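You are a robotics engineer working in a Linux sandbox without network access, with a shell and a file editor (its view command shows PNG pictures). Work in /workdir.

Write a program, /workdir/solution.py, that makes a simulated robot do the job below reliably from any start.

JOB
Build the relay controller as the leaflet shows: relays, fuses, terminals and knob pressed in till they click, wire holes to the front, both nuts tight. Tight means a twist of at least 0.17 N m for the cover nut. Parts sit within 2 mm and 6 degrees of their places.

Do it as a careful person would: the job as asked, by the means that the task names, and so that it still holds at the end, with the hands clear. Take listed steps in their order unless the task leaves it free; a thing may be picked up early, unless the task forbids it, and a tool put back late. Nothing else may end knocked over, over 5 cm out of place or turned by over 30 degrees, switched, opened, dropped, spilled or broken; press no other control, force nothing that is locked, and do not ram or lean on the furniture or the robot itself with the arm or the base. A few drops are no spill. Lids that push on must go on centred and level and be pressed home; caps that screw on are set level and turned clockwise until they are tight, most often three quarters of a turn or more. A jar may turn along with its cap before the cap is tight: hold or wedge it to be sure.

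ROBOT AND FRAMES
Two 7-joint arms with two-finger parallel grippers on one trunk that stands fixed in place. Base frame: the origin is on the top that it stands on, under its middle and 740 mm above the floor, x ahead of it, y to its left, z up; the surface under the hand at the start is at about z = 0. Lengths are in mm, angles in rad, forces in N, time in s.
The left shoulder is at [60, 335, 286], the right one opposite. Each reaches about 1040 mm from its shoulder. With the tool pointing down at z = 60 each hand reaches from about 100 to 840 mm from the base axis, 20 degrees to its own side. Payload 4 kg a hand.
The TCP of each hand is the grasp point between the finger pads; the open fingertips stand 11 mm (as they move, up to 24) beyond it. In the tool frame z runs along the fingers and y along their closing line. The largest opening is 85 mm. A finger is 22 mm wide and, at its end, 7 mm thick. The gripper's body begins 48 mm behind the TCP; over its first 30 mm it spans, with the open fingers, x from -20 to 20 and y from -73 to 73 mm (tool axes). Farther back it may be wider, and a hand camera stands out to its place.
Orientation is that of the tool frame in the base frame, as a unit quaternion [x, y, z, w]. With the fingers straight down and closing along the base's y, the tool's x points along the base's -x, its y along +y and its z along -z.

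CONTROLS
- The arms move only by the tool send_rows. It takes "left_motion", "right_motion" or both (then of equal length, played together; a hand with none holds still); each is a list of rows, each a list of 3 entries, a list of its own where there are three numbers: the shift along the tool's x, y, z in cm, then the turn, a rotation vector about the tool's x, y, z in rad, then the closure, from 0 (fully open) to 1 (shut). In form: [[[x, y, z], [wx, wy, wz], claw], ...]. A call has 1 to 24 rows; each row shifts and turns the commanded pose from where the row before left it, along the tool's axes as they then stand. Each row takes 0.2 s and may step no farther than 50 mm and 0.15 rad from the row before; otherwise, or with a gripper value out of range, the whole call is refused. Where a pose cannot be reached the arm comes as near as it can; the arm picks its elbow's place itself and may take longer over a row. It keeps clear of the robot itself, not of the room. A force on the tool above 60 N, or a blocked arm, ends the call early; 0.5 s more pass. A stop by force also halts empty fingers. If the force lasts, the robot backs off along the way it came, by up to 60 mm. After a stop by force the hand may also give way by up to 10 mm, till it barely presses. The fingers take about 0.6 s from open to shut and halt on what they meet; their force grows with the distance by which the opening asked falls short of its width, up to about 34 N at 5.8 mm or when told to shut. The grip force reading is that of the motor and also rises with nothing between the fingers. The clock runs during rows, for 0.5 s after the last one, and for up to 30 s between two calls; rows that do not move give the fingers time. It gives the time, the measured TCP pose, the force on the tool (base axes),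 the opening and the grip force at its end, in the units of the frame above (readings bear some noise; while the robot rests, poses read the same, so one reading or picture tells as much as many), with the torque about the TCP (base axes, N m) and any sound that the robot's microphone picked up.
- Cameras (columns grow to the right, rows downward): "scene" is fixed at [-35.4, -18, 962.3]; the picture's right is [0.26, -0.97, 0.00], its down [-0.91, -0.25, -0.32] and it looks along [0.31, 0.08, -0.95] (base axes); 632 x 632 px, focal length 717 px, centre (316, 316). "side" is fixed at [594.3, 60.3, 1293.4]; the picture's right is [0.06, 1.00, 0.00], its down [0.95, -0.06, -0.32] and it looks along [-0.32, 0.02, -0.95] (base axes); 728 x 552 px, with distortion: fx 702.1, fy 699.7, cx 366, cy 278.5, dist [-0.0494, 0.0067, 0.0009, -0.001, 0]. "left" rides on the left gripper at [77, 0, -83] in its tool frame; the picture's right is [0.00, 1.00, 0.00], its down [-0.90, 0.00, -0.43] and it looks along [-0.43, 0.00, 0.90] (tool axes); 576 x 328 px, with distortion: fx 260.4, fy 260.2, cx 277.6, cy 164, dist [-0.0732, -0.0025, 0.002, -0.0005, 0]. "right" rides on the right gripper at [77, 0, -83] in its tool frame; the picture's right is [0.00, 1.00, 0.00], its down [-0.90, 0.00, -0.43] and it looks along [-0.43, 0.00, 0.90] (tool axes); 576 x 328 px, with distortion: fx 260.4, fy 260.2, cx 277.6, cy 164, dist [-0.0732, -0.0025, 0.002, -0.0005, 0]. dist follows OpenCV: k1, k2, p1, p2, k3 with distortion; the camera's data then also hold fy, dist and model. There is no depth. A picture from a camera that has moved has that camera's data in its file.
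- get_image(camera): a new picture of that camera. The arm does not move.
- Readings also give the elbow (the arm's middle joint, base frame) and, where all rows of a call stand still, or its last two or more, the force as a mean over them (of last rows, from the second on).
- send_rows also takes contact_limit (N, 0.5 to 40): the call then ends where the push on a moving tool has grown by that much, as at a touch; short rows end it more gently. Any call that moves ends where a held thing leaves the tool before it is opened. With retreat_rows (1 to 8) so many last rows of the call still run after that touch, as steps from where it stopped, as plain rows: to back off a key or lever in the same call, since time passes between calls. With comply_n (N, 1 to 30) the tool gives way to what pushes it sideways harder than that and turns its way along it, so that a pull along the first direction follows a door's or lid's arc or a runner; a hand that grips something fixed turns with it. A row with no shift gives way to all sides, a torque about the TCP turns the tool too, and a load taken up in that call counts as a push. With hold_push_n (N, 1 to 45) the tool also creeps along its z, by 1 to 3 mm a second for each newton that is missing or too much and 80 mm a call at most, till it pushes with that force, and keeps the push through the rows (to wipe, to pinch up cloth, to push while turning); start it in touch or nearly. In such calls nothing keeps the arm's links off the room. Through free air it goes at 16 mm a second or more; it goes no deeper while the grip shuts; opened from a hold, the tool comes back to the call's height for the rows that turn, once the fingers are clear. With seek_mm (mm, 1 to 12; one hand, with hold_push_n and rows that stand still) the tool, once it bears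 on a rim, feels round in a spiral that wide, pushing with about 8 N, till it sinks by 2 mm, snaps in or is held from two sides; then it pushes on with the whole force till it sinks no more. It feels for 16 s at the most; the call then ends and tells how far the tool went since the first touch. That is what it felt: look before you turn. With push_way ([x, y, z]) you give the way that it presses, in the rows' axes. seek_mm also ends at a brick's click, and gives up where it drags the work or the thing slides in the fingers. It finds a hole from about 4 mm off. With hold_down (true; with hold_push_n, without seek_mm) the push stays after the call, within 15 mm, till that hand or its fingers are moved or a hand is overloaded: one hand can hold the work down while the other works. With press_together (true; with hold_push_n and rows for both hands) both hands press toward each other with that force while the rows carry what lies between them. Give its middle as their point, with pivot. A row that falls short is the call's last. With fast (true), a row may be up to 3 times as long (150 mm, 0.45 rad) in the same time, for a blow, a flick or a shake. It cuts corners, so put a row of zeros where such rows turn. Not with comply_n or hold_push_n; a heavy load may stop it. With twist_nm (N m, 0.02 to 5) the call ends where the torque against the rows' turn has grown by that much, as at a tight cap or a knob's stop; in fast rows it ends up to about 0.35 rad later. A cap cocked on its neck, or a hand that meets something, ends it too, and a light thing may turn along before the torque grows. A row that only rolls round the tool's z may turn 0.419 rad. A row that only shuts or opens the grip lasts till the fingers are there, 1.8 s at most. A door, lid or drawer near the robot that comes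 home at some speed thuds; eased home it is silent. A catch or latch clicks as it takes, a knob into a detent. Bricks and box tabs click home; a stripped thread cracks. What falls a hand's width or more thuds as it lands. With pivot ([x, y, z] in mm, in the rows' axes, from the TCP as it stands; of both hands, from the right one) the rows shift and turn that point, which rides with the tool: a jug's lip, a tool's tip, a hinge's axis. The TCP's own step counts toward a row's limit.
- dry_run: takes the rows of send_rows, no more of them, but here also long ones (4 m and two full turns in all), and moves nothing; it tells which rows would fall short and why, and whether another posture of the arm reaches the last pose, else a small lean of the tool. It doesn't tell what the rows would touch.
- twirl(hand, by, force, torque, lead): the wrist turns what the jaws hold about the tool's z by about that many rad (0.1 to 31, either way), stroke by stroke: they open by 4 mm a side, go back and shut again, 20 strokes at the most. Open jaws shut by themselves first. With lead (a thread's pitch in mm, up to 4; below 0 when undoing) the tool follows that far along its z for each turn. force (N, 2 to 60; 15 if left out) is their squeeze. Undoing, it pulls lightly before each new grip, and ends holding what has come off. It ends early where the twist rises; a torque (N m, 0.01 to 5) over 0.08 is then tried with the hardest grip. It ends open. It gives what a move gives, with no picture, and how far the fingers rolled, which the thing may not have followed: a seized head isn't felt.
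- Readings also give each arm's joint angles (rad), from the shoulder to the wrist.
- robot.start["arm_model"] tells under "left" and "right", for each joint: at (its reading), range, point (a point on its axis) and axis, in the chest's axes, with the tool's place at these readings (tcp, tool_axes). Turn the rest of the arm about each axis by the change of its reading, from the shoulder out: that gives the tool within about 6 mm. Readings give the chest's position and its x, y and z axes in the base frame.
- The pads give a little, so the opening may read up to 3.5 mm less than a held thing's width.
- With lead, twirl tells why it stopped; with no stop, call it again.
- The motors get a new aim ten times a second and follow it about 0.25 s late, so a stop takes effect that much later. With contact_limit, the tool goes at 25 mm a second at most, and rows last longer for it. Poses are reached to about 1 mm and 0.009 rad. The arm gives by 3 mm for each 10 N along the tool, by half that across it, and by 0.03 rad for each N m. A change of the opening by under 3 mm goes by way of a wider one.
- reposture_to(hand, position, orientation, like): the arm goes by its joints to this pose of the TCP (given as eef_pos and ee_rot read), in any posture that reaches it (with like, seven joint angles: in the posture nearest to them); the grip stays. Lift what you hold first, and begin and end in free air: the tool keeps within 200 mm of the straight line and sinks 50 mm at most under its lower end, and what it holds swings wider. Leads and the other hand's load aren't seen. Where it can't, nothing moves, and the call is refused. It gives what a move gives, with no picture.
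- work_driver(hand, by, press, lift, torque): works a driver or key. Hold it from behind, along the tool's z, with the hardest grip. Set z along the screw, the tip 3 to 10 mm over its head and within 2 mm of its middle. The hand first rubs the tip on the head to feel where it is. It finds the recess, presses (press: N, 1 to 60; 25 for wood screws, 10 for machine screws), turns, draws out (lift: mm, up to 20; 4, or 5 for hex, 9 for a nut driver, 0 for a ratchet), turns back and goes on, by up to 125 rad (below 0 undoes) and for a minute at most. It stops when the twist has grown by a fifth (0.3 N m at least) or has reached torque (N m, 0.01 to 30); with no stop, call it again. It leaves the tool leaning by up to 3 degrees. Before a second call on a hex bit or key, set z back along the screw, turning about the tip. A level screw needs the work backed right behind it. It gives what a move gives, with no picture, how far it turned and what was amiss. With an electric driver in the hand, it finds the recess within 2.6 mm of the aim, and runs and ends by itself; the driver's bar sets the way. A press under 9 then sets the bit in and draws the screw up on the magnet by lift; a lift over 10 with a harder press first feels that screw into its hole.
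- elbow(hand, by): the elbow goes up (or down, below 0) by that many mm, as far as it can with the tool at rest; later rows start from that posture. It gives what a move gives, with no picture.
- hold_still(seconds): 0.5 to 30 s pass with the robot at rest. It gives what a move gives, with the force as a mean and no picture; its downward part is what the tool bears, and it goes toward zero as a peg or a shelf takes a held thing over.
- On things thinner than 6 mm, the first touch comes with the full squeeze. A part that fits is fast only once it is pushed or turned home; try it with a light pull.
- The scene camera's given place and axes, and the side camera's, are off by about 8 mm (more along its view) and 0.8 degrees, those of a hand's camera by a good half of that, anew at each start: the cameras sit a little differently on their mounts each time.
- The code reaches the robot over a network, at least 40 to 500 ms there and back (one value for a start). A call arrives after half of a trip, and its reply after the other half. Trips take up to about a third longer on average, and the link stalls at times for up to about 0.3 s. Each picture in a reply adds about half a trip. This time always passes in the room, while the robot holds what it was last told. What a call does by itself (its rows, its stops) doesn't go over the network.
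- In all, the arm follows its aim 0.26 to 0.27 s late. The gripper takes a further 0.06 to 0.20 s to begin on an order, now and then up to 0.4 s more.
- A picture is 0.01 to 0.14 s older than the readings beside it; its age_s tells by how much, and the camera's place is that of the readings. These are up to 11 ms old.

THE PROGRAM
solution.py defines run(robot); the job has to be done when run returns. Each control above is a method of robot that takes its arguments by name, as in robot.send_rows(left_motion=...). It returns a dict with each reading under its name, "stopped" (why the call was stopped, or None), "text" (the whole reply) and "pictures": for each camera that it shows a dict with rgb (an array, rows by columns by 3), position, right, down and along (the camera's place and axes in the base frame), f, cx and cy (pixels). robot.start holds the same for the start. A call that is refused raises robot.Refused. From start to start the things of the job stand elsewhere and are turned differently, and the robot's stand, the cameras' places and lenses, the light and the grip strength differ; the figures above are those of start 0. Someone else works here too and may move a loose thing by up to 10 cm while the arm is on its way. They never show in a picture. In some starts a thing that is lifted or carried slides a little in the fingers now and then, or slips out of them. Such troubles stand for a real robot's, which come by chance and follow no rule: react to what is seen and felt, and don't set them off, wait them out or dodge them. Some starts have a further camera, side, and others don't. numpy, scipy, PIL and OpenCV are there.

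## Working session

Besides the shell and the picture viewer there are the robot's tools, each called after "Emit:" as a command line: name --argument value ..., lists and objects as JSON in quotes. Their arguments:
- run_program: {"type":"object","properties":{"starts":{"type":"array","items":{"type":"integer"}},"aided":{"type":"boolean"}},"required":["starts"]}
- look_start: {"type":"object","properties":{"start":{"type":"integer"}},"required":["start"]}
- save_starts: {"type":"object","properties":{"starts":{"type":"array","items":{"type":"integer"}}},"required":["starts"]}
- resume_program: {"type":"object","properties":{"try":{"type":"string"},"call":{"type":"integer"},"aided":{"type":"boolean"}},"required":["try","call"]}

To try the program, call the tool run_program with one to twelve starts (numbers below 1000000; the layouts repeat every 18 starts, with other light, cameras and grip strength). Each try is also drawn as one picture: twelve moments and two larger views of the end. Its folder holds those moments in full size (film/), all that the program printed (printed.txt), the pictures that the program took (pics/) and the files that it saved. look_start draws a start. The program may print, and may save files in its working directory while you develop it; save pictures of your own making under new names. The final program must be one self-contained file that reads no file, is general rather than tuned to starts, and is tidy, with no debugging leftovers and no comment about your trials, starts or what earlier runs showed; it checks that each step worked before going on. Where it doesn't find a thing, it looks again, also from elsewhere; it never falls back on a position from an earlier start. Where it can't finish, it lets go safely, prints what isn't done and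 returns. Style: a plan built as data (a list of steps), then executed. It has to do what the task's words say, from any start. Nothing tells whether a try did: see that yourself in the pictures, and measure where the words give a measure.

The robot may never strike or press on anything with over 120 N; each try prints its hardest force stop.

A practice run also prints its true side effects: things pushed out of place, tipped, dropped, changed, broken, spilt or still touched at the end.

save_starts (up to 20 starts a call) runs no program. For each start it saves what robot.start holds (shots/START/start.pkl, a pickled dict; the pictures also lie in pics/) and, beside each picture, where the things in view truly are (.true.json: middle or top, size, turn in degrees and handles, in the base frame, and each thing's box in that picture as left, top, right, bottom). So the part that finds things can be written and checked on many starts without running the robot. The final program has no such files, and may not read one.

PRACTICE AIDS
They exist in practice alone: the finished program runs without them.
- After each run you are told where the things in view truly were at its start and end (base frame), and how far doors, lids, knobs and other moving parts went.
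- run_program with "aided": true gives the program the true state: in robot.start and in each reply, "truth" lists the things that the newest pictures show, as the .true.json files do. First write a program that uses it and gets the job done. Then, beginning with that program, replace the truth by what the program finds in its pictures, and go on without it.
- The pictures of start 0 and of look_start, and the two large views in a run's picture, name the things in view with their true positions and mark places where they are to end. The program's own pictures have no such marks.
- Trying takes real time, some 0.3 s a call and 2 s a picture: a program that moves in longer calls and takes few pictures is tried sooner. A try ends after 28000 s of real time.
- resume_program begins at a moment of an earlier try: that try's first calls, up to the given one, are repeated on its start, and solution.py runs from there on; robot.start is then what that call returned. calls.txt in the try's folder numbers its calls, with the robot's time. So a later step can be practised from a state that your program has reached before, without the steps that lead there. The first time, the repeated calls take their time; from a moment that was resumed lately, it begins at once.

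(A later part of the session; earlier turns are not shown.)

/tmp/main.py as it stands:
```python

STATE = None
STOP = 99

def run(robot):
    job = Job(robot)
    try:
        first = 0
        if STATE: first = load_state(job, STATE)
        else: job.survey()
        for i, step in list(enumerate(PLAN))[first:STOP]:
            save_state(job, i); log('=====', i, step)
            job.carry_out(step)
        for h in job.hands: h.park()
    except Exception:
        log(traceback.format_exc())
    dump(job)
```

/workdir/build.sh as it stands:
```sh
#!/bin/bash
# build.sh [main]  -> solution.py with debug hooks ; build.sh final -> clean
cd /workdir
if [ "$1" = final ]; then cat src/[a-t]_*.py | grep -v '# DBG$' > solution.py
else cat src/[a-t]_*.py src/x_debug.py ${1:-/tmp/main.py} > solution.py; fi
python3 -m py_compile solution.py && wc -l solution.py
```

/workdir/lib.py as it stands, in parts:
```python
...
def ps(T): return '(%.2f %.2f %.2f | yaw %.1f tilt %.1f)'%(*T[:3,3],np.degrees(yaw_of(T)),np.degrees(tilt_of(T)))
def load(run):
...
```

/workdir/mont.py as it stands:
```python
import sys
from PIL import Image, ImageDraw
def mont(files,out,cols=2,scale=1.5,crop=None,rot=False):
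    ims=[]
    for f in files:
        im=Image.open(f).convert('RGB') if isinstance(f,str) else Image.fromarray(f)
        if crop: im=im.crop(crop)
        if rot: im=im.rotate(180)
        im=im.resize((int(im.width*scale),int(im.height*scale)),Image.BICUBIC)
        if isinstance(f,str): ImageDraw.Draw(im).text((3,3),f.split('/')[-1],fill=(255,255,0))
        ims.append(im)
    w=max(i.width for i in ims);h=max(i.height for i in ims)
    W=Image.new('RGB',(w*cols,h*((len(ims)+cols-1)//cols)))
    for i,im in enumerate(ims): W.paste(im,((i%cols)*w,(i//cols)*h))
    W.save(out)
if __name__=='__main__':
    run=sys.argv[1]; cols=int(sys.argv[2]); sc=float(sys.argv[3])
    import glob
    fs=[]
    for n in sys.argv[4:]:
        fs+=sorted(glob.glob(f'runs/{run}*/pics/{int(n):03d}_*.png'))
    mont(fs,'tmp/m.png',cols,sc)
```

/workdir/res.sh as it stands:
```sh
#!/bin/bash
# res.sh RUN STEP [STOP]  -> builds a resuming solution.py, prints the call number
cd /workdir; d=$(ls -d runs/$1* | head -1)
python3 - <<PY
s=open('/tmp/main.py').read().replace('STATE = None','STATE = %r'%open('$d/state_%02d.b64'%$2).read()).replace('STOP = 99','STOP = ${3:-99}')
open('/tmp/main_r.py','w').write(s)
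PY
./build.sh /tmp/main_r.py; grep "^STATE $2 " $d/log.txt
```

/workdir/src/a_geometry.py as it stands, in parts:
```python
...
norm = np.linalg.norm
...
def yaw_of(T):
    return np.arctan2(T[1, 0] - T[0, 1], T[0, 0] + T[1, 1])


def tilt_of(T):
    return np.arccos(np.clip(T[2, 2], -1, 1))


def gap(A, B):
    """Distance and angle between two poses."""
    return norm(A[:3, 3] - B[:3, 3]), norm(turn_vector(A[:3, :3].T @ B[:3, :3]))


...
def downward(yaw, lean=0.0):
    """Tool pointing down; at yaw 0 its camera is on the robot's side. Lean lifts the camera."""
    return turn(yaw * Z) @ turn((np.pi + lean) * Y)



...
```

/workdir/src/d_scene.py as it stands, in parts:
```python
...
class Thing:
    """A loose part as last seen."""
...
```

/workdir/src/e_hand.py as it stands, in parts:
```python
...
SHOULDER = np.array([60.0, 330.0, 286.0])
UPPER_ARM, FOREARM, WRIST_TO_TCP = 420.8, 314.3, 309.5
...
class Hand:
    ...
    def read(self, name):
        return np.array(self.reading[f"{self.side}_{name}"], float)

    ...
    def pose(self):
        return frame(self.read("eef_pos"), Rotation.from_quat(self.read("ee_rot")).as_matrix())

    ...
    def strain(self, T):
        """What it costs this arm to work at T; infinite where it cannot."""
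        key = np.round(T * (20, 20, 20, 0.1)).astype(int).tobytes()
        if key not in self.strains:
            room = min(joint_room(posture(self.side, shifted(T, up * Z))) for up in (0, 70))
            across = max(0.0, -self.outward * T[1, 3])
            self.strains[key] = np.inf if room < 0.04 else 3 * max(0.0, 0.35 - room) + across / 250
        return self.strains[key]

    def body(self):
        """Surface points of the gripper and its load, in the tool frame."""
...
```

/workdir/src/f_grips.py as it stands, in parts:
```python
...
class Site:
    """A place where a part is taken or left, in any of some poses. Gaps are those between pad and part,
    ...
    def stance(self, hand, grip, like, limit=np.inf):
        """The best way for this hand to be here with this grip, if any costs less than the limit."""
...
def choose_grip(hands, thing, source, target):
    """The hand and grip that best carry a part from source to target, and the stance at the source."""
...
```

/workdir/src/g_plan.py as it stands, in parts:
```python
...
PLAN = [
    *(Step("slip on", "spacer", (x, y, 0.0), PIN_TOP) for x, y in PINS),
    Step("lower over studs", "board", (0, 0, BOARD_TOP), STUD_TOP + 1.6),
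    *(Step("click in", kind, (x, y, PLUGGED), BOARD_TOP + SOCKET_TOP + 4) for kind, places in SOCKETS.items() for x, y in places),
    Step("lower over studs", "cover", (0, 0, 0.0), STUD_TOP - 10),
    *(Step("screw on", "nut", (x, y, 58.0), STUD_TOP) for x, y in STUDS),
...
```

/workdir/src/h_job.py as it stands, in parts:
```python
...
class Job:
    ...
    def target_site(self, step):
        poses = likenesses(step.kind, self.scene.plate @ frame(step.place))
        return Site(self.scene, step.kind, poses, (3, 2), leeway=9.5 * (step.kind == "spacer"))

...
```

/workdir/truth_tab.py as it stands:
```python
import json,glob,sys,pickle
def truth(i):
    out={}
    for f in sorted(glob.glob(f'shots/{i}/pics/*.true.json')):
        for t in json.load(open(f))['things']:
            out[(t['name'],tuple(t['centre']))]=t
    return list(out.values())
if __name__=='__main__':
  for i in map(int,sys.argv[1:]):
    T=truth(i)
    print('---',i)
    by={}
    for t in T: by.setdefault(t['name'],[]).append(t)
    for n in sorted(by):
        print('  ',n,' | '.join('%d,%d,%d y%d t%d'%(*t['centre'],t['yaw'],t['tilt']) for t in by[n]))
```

View /workdir/runs/014_start38/film.png

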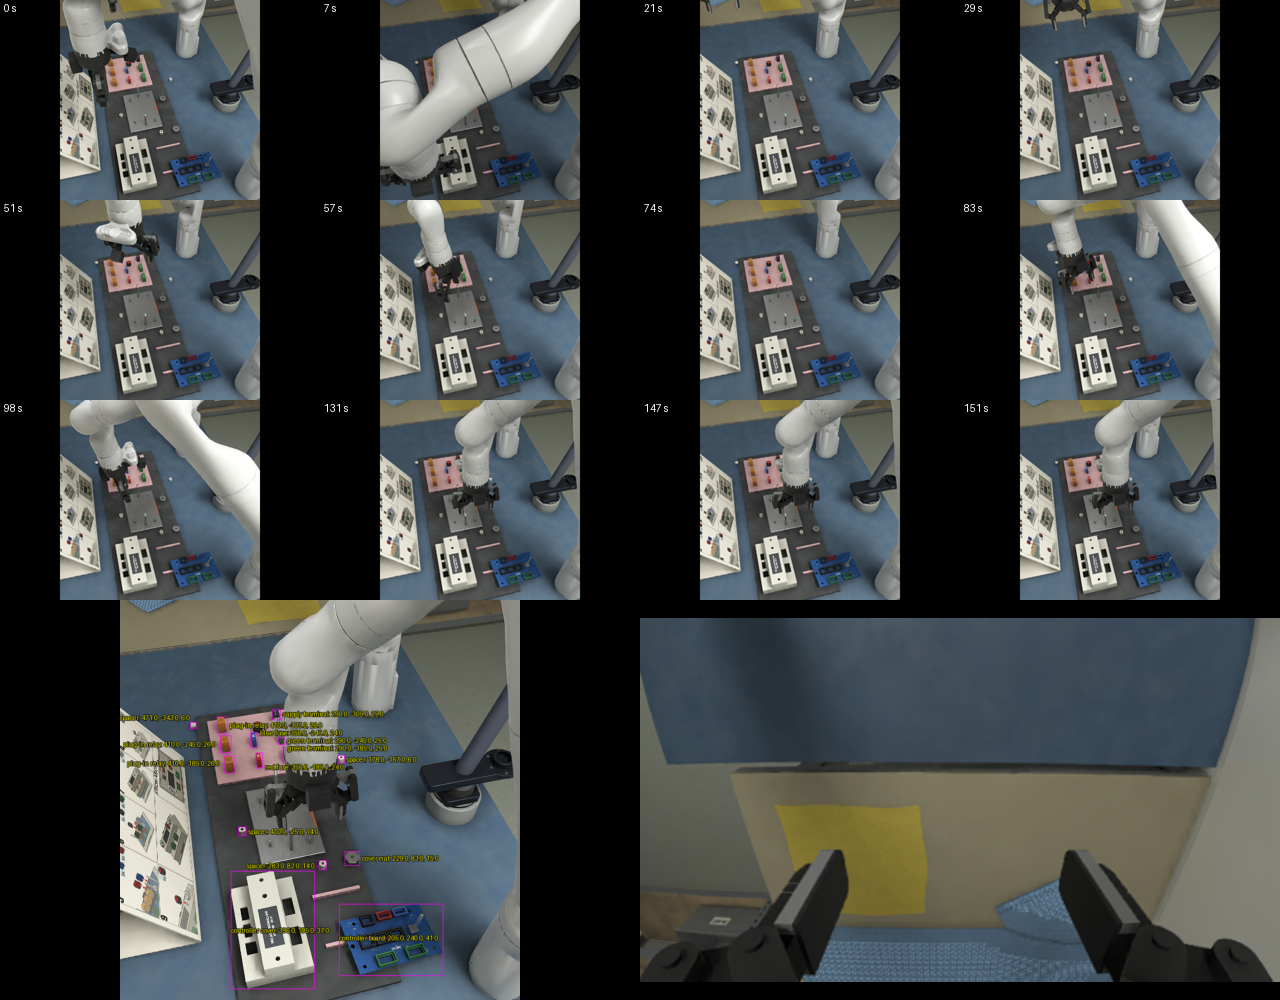

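```bash
cd /workdir; cat > t.py <<'E'
from lib import *
for f in sorted(glob.glob('runs/014*/steps.pkl')):
    D=pickle.load(open(f,'rb'));ax=D[0][0]
    A=np.array([d[1][:3,3] for d in D]);P=np.array([d[2][:3,3] for d in D]);Q=np.array([d[3] for d in D])
    print(f,ax)
    print(' aim ',np.round(A[:,ax]-A[0,ax],1))
    for k in range(3): print(' err',k,np.round(P[:,k]-A[:,k],1))
    print(' rot',np.round([1000*gap(d[1],d[2])[1] for d in D]))
E
python3 t.py
```

```text
runs/014_start38/steps.pkl 0
 aim  [ 0.   0.4  0.8  1.2  1.6  2.   1.6  1.2  0.8  0.4  0.  -0.4 -0.8 -1.2 -1.6 -2.  -2.4 -2.8 -2.4 -2.  -1.6 -1.2 -0.8 -0.4]
 err 0 [-0.6 -1.2 -0.3 -0.8 -1.2 -0.6 -0.8 -0.4 -0.8 -0.4  0.  -0.5 -1.  -0.6 -0.2 -0.6 -0.1  0.2 -0.1 -0.5 -0.2 -0.6 -1.  -1.4]
 err 1 [ 0.2  0.3  0.1  0.1  0.  -0.4 -1.4 -1.3 -1.  -1.  -1.  -0.7 -0.4 -0.4 -0.4 -0.3 -0.2 -0.2 -0.2 -0.2 -0.4 -0.5 -0.5 -0.5]
 err 2 [1.  2.1 2.  2.  2.  0.6 1.2 1.  1.9 1.8 1.8 1.6 1.7 1.8 1.7 1.6 1.6 1.6 1.6 1.6 1.7 1.6 1.7 1.6]
 rot [9. 8. 8. 8. 8. 8. 8. 8. 8. 8. 8. 8. 8. 8. 8. 8. 8. 8. 8. 8. 8. 8. 8. 8.]
runs/014_start39/steps.pkl 2
 aim  [ 0.   0.4  0.8  1.2  1.6  2.   1.6  1.2  0.8  0.4  0.  -0.4 -0.8 -1.2 -1.6 -2.  -2.4 -2.8 -2.4 -2.  -1.6 -1.2 -0.8 -0.4]
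 err 0 [-0.2 -0.2 -0.6 -0.6 -0.6 -0.3  0.7  0.5  0.5  0.5 -0.3 -0.2 -0.4 -0.4 -0.1 -0.1 -0.1 -0.1  0.  -0.1  0.   0.  -0.1  0.8]
 err 1 [-1.1 -1.1 -0.2 -0.3 -0.3 -1.  -0.2 -0.2 -0.2 -0.2 -0.8 -0.8 -0.7 -0.7 -0.8 -0.8 -0.8 -0.6 -0.8 -0.8 -0.8 -0.6 -0.6 -0.1]
 err 2 [ 0.5  0.   0.8  0.3 -0.1  0.8  0.9 -0.   0.5  0.9  0.1  0.6  0.   0.5 -0.2  0.2  0.6  0.   0.7  0.2 -0.1  0.3 -0.2  0.6]
 rot [9. 9. 9. 9. 9. 6. 8. 8. 8. 8. 8. 8. 8. 8. 8. 8. 8. 8. 8. 8. 8. 8. 8. 8.]
runs/014_start41/steps.pkl 1
 aim  [ 0.   0.4  0.8  1.2  1.6  2.   1.6  1.2  0.8  0.4  0.  -0.4 -0.8 -1.2 -1.6 -2.  -2.4 -2.8 -2.4 -2.  -1.6 -1.2 -0.8 -0.4]
 err 0 [-0.5 -1.2 -1.1 -1.1 -0.5  0.2 -0.7 -0.7 -0.7 -0.4 -0.4 -1.2 -1.1 -1.1 -1.1 -1.  -1.  -1.  -1.  -1.  -0.1 -0.2 -0.2 -0.2]
 err 1 [ 0.8  1.   0.5  0.1  0.5  0.8  0.4  0.9  1.3  0.3  0.8  0.2  0.7  1.1 -0.   0.5  0.9  1.3  0.9  0.5  1.   0.5  0.1  1. ]
 err 2 [0.6 0.6 0.7 0.6 0.6 0.6 0.5 0.4 0.5 0.6 0.5 0.5 0.5 0.5 0.3 0.2 0.3 0.3 0.3 0.3 0.3 0.3 0.3 1.5]
 rot [5. 5. 5. 5. 5. 5. 5. 5. 5. 5. 5. 5. 5. 5. 5. 5. 5. 5. 5. 5. 5. 5. 5. 5.]
runs/014_start42/steps.pkl 1
 aim  [ 0.   0.4  0.8  1.2  1.6  2.   1.6  1.2  0.8  0.4  0.  -0.4 -0.8 -1.2 -1.6 -2.  -2.4 -2.8 -2.4 -2.  -1.6 -1.2 -0.8 -0.4]
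 err 0 [ 0.1  0.1  0.7  0.6 -0.1  0.   0.   0.7  0.7  0.7  0.7  0.3  0.3  1.  -0.1  0.   0.   0.6  0.6  0.6  0.1  0.2  1.1  0.3]
 err 1 [-0.3 -0.7  0.4 -0.1  0.2 -0.3  0.1 -0.1  0.4  0.8  1.2  0.1  0.6  0.  -0.2  0.2  0.6  0.2 -0.2 -0.6  0.1 -0.4 -0.2  0.1]
 err 2 [ 0.2  0.2  0.1  0.1  0.2  0.3  0.2  0.4  0.4  0.4  0.4  0.1  0.1  0.2  0.1  0.1  0.1  0.   0.1  0.1  0.1  0.1  0.1 -0.2]
 rot [7. 7. 7. 7. 7. 7. 7. 7. 7. 7. 7. 7. 7. 7. 7. 7. 7. 7. 7. 7. 7. 7. 7. 7.]
runs/014_start43/steps.pkl 0
 aim  [ 0.   0.4  0.8  1.2  1.6  2.   1.6  1.2  0.8  0.4  0.  -0.4 -0.8 -1.2 -1.6 -2.  -2.4 -2.8 -2.4 -2.  -1.6 -1.2 -0.8 -0.4]
 err 0 [ 0.5  0.1  1.2  0.7  0.8  0.4  0.   0.4  0.7  0.4  0.1  0.5  0.4  0.9 -0.2  0.4  0.8  1.1 -0.3 -0.6  0.8  0.6  0.2  1.1]
 err 1 [2.4 2.4 2.1 2.1 1.1 1.2 0.6 0.6 0.7 0.2 1.  0.9 2.1 1.9 1.9 1.9 1.9 1.9 1.5 1.5 1.6 0.8 0.8 1.3]
 err 2 [-0.1 -0.2  0.   0.   0.2  0.1 -0.3  0.8  0.7  0.9  0.7  0.8 -0.4 -0.4  0.7  0.7  0.7  0.7 -0.3 -0.2  1.1 -0.2 -0.1 -0.1]
 rot [4. 4. 4. 4. 4. 4. 4. 4. 4. 4. 4. 4. 4. 4. 4. 4. 4. 4. 4. 4. 4. 4. 4. 4.]
runs/014_start44/steps.pkl 0
 aim  [ 0.   0.4  0.8  1.2  1.6  2.   1.6  1.2  0.8  0.4  0.  -0.4 -0.8 -1.2 -1.6 -2.  -2.4 -2.8 -2.4 -2.  -1.6 -1.2 -0.8 -0.4]
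 err 0 [-1.   0.  -0.6  0.3 -0.3  0.2 -0.6  0.1  0.4 -0.1  0.4  0.8  0.8  0.4 -0.2  0.3 -0.5 -0.  -0.4 -0.7 -0.  -0.5  0.2 -0.3]
 err 1 [-0.5 -0.2 -0.2 -0.2 -0.2 -0.3 -0.2  0.8 -0.2  0.   0.   0.   0.   0.3  0.   0.   0.2  0.2  0.2  0.3  0.2  0.2  0.2  0.3]
 err 2 [ 0.  -0.2 -0.2  1.   0.9  1.   0.6 -0.2  1.   0.9  0.9  0.9 -0.2 -0.4 -0.5 -0.4 -0.3 -0.2 -0.3  0.8 -0.2 -0.1 -0.2 -0.3]
 rot [0. 0. 0. 0. 0. 0. 0. 0. 0. 0. 0. 0. 0. 0. 0. 0. 0. 0. 0. 0. 0. 0. 0. 0.]
runs/014_start45/steps.pkl 0
 aim  [ 0.   0.4  0.8  1.2  1.6  2.   1.6  1.2  0.8  0.4  0.  -0.4 -0.8 -1.2 -1.6 -2.  -2.4 -2.8 -2.4 -2.  -1.6 -1.2 -0.8 -0.4]
 err 0 [ 0.  -0.2 -0.7  0.4 -0.1  0.2 -1.  -0.5 -0.9 -0.4  0.  -0.7  0.1 -0.7 -0.2  0.2  0.6  0.1  0.4 -0.3  0.8  0.3 -0.1  0.9]
 err 1 [ 0.3 -0.4  0.1  0.   0.  -0.9 -0.8 -0.8 -1.4 -1.3 -1.3 -1.3 -1.2 -0.8 -0.8 -0.8 -0.8  0.  -1.1 -0.7 -0.6 -0.5 -0.5 -0.9]
 err 2 [ 0.1 -0.2 -1.3 -1.3 -1.4 -1.1 -1.4 -1.3 -1.5 -1.5 -1.5 -0.9 -1.1 -1.  -0.9 -1.  -1.  -1.3 -0.8 -0.7 -0.8 -0.9 -0.8 -1.1]
 rot [4. 3. 3. 4. 5. 5. 5. 5. 5. 5. 5. 5. 5. 5. 5. 5. 5. 5. 5. 5. 5. 5. 5. 4.]
runs/014_start46/steps.pkl 0
 aim  [ 0.   0.4  0.8  1.2  1.6  2.   1.6  1.2  0.8  0.4  0.  -0.4 -0.8 -1.2 -1.6 -2.  -2.4 -2.8 -2.4 -2.  -1.6 -1.2 -0.8 -0.4]
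 err 0 [-0.2 -0.2 -0.9  0.1 -0.3 -0.7 -0.3  0.  -1.  -0.5 -0.1 -0.6 -0.1  0.3 -0.8 -0.2 -0.9 -0.1 -0.6 -0.9 -1.2 -0.5 -1.  -0.5]
 err 1 [ 0.4 -0.4  0.5 -0.3 -0.2 -0.2 -0.2  0.   0.4  0.4  0.4  0.2  0.2  0.2  0.8  0.8  0.4 -0.4 -0.2 -0.5 -0.6 -0.2 -0.1  0. ]
 err 2 [ 0.4  0.4  0.1  0.2  1.3  1.2  1.2  0.  -0.2 -0.2 -0.2 -0.1  0.  -0.1  1.   1.1  1.   1.   0.9 -0.1  0.  -0.1 -0.1 -0.2]
 rot [4. 4. 4. 4. 4. 4. 4. 4. 4. 4. 4. 4. 4. 4. 4. 4. 4. 4. 4. 4. 4. 4. 4. 4.]
```

```bash
cd /workdir; tail -32 runs/013_start37/log.txt | cut -c1-330; python3 truth_tab.py 1
```

```text
  short of the seat by [0.47 0.13 0.6 ] turned [-0.46  0.46 -0.1 ]
   #157 r t279 n1 (294.1 8.1 43.7 | yaw -0.1 tilt 0.6) F [-0.2  0.2 -0.4] w18.3  
   #158 r t280 n4 (293.6 7.4 88.1 | yaw -0.0 tilt 0.3) F [0.2 0.  0.2] w18.3  
   #159 r PIC 35
STATE 4 call 159 real 365
===== 4 Step(action='lower over studs', kind='board', place=(0, 0, 13.6), entry=70.6)
grip right (-35.0 -26.0 25.4 | yaw 0.0 tilt 0.0) w 32.7 cost 1.60 1.43 at (253.1 316.6 50.3 | yaw -174.1 tilt 16.0)
   #160 r t290 n7 (318.5 69.3 138.5 | yaw 0.1 tilt 0.3) F [ 1.  -0.8  0.5] w85.4  
   #161 r PIC 36
   #162 r t293 n12 (230.9 277.6 169.0 | yaw -64.2 tilt 16.0) F [-0.1  0.6 -0.3] w85.4  
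   #163 r PIC 37
   #164 r t297 n17 (250.6 311.0 167.7 | yaw -156.3 tilt 16.0) F [-0.6  0.8  0.7] w85.4  right hand out of reach, approached as far as the arm can: row 14 (row 14: the arm would meet the other arm; short by 3.0 mm and 0.14 rad)
   #165 r t299 n6 (250.2 310.9 192.5 | yaw -156.3 tilt 16.1) F [-0.6 -0.1  0.6] w85.4  right hand out of reach, approached as far as the arm can: row 2 (row 2: the arm would meet the other arm; short by 26.0 mm and 0.0 rad)
Traceback (most recent call last):
  File "solution.py", line 1506, in run
    job.carry_out(step)
    ~~~~~~~~~~~~~^^^^^^
  File "solution.py", line 1444, in carry_out
    hand = self.fetch(step)
  File "solution.py", line 1339, in fetch
    views = views[-1:] + [self.look_from(hand, hover)]
                          ~~~~~~~~~~~~~~^^^^^^^^^^^^^
  File "solution.py", line 1217, in look_from
    self.go(hand, T)
    ~~~~~~~^^^^^^^^^
  File "solution.py", line 1214, in go
    hand.travel(T)
    ~~~~~~~~~~~^^^
  File "solution.py", line 1058, in travel
    raise Trouble(f"the {self.side} arm finds no way") from None
<run_path>.Trouble: the right arm finds no way

--- 1
   blue fuse 350,-145,24 y-90 t0
   controller board 221,287,43 y96 t16
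   controller cover 407,317,37 y-91 t0
   cover nut 240,104,15 y-90 t0 | 240,36,15 y-90 t0
   green terminal 290,-85,25 y-90 t0 | 290,-145,25 y-90 t0
   plug-in relay 410,-85,26 y-90 t0 | 410,-145,26 y-90 t0 | 410,-205,26 y-90 t0
   red fuse 350,-85,24 y-90 t0
   spacer 171,-41,6 y8 t0 | 447,-241,14 y-6 t0 | 454,-128,14 y-17 t0 | 174,156,6 y103 t0
   supply terminal 290,-205,25 y-90 t0
```

View /workdir/runs/013_start37/film.png

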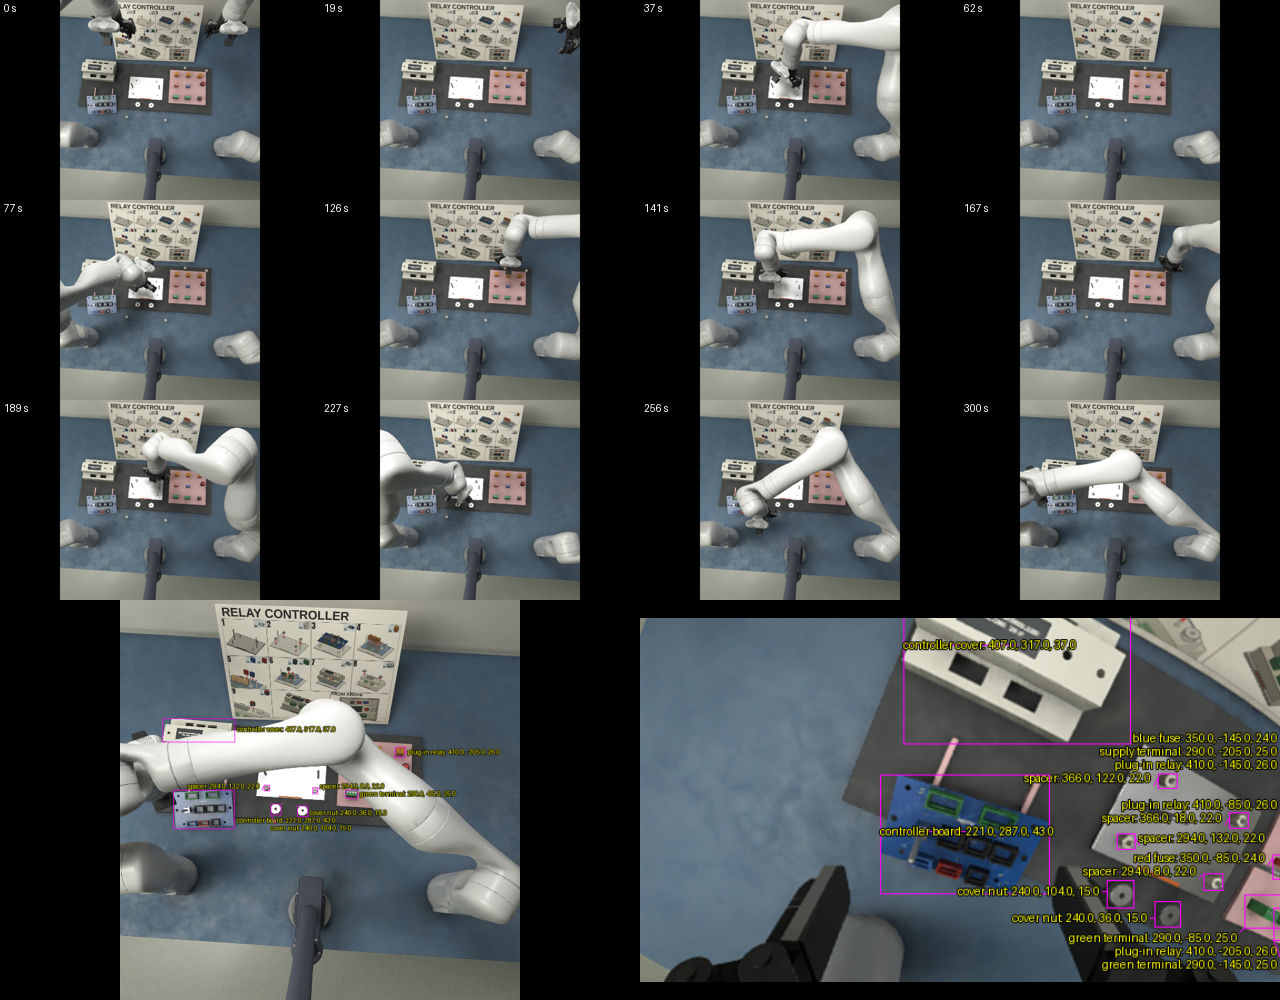

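```bash
cd /workdir; python3 - <<'E'
import re
s=open('src/e_hand.py').read()
s=s.replace("""            across = max(0.0, -self.outward * T[1, 3])
            self.strains[key] = np.inf if room < 0.04 else 3 * max(0.0, 0.35 - room) + across / 250
""","""            across = max(0.0, -self.outward * T[1, 3])
            apart = norm((T[:3, 3] - WRIST_TO_TCP * T[:3, 2])[:2] - SHOULDER[:2] * (1, -self.outward))
            cost = 3 * max(0.0, 0.35 - room) + across / 250 + max(0.0, 200 - apart) / 40
            self.strains[key] = cost if room > 0.04 and apart > 135 else np.inf
""")
open('src/e_hand.py','w').write(s)
E
cat >> lib.py <<'E'
import zlib,base64,time
def pt(T): return '(%.1f %.1f %.1f | yaw %.1f tilt %.1f)' % (*T[:3, 3], np.degrees(yaw_of(T[:3, :3] @ downward(0).T)), 180 - np.degrees(tilt_of(T)))
class FakeRobot: start=pickle.load(open('/workdir/shots/0/start.pkl','rb'))
def log(*a): print(*a)
def state(run,i=0,step=None):
    job=Job(FakeRobot);d=pickle.loads(zlib.decompress(base64.b64decode(open(sorted(glob.glob(f'/workdir/runs/{run}*/state_{i:02d}.b64'))[0]).read())));S=job.scene
    S.ground,S.things,S.plate=d['ground'].astype(np.float32),[Thing(*t) for t in d['things']],d['plate']
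    S.fitted=tuple((s.kind,s.place) for s in PLAN[:i if step is None else step])
    return job
E
cat > t2.py <<'E'
from lib import *
for run in ['013_start37']+['014_start%d'%i for i in (38,39,41,42,43,44,45,46)]:
    job=state(run,0,4);S=job.scene;S.things=[t for t in S.things if t.kind in('board','cover','nut')]
    for kind,k in (('board',4),):
        th=[t for t in S.things if t.kind==kind][0];t0=time.time()
        tg=job.target_site(PLAN[k]);b=choose_grip(job.hands,th,Site(S,kind,[th.pose],(5,3),th),tg)
        print(run,ps(th.pose),'%.1fs'%(time.time()-t0),end=' ')
        if b:
            l=tg.stance(b[0],b[1],th.pose);print(b[0].side,'grip',pt(b[1].pose),'w%.0f c%.2f'%b[1][1:],'\n     pick',pt(th.pose@b[1].pose),'%.2f'%b[2].cost,b[2].opening,'put',pt(l.pose@b[1].pose),'%.2f'%l.cost,l.opening)
        else: print(None)
E
python3 t2.py
```

```text
013_start37 (229.22 287.28 16.97 | yaw -174.1 tilt 16.0) 7.6s right grip (-42.8 26.0 26.0 | yaw 180.0 tilt 20.0) w33 c2.54 
     pick (265.6 265.7 54.3 | yaw 5.7 tilt 4.3) 1.11 42.7 put (287.3 96.1 55.4 | yaw 179.8 tilt 20.0) 1.05 38.7
014_start38 (209.22 240.26 13.14 | yaw -85.8 tilt 9.5) 1.5s right grip (36.0 4.0 27.1 | yaw -90.0 tilt 10.0) w14 c1.66 
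     pick (211.3 204.5 40.8 | yaw -175.8 tilt 0.6) 1.20 19.7 put (366.2 -26.1 56.5 | yaw -90.2 tilt 10.0) 0.33 19.7
014_start39 (230.85 368.95 14.01 | yaw -54.0 tilt 5.9) 1.6s left grip (36.0 4.0 27.1 | yaw -90.0 tilt 10.0) w14 c1.66 
     pick (255.3 345.1 43.6 | yaw -144.4 tilt 14.4) 1.44 19.7 put (366.1 74.1 56.5 | yaw -90.0 tilt 10.0) 1.04 19.7
014_start41 (211.93 361.73 12.97 | yaw 0.8 tilt 14.0) 6.8s left grip (0.0 56.1 25.5 | yaw -90.0 tilt 45.0) w21 c3.65 
     pick (204.9 417.7 37.9 | yaw -95.0 tilt 46.5) 0.81 30.7 put (330.2 126.3 54.9 | yaw -90.2 tilt 45.0) 1.29 26.7
014_start42 (185.33 195.42 10.38 | yaw -146.1 tilt 5.9) 0.6s right grip (0.0 -5.0 26.9 | yaw -90.0 tilt 10.0) w21 c0.99 
     pick (180.4 201.4 36.6 | yaw 124.0 tilt 4.5) 1.26 26.7 put (330.2 -35.1 56.3 | yaw -90.3 tilt 10.0) 0.49 26.7
014_start43 (249.53 426.66 17.11 | yaw 78.5 tilt 0.3) 1.2s left grip (-0.0 -13.3 28.9 | yaw 90.0 tilt 10.0) w21 c1.52 
     pick (262.5 424.1 46.0 | yaw 168.4 tilt 9.9) 0.84 30.7 put (330.3 156.4 58.3 | yaw 90.0 tilt 10.0) 0.31 26.7
014_start44 (192.30 124.49 11.23 | yaw 16.2 tilt 10.7) 0.3s right grip (0.0 -9.0 27.2 | yaw -90.0 tilt 0.0) w21 c0.74 
     pick (190.0 114.4 38.0 | yaw -73.8 tilt 10.7) 0.68 30.7 put (329.9 -39.0 56.6 | yaw -90.3 tilt 0.0) 0.21 26.7
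014_start45 (203.21 165.08 11.99 | yaw -127.2 tilt 8.2) 0.6s right grip (0.0 18.0 27.2 | yaw -90.0 tilt 0.0) w21 c0.97 
     pick (214.2 156.6 41.5 | yaw 142.8 tilt 8.2) 0.98 30.7 put (330.0 -12.2 56.6 | yaw -89.8 tilt 0.0) 0.39 26.7
014_start46 (240.30 317.34 15.43 | yaw -85.2 tilt 8.8) 0.6s right grip (0.0 18.0 27.2 | yaw -90.0 tilt 0.0) w21 c0.97 
     pick (258.2 314.6 42.6 | yaw -175.2 tilt 8.8) 1.35 30.7 put (330.4 88.0 56.6 | yaw -90.6 tilt 0.0) 0.57 26.7
```

```bash
cd /workdir; ./res.sh 013 4 9
```

```text
1512 solution.py
STATE 4 call 159 real 365
```

Emit:
resume_program --try "013_start37" --call 159

```text
start 37: the program ran to its end; ended at 518 s after 149 calls; force stops 0; side effects: none; picture: runs/015_start37/film.png
truly, at the start (base frame, mm): spacer middle [171.0, -41.0, 6.0], turned 8.0 degrees; spacer middle [447.0, -241.0, 14.0], turned -7.0 degrees; spacer middle [454.0, -128.0, 14.0], turned -17.0 degrees; spacer middle [174.0, 156.0, 6.0], turned 103.0 degrees; controller board middle [221.0, 287.0, 43.0], turned 96.0 degrees; controller cover middle [407.0, 317.0, 37.0], turned -92.0 degrees; plug-in relay middle [410.0, -85.0, 26.0], turned -90.0 degrees; plug-in relay middle [410.0, -145.0, 26.0], turned -90.0 degrees; plug-in relay middle [410.0, -205.0, 26.0], turned -90.0 degrees; green terminal middle [290.0, -85.0, 25.0], turned -90.0 degrees; green terminal middle [290.0, -145.0, 25.0], turned -90.0 degrees; supply terminal middle [290.0, -205.0, 25.0], turned -90.0 degrees; red fuse middle [350.0, -85.0, 24.0], turned -90.0 degrees; blue fuse middle [350.0, -145.0, 24.0], turned -90.0 degrees; cover nut middle [240.0, 104.0, 15.0], turned -90.0 degrees; cover nut middle [240.0, 36.0, 15.0], turned -90.0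 degrees
truly, at the end (base frame, mm): spacer middle [296.0, 134.0, 22.0], turned 7.0 degrees; spacer middle [368.0, 123.0, 22.0], turned -17.0 degrees; spacer middle [289.0, 2.0, 22.0], turned 170.0 degrees; controller board middle [331.0, 72.0, 57.0], turned -91.0 degrees; controller cover middle [407.0, 317.0, 37.0], turned -92.0 degrees; plug-in relay middle [332.0, 88.0, 49.0], turned -91.0 degrees; plug-in relay middle [332.0, 114.0, 50.0], turned -92.0 degrees; plug-in relay middle [331.0, 63.0, 47.0], turned -91.0 degrees; green terminal middle [290.0, -85.0, 25.0], turned -90.0 degrees; green terminal middle [290.0, -145.0, 25.0], turned -90.0 degrees; supply terminal middle [290.0, -205.0, 25.0], turned -90.0 degrees; red fuse middle [350.0, -85.0, 24.0], turned -90.0 degrees; blue fuse middle [367.0, 42.0, 47.0], turned -90.0 degrees; cover nut middle [240.0, 104.0, 15.0], turned -90.0 degrees; cover nut middle [240.0, 36.0, 15.0], turned -90.0 degrees; knob middle [370.0, -221.0, 23.0], turned 126.0 degrees
```

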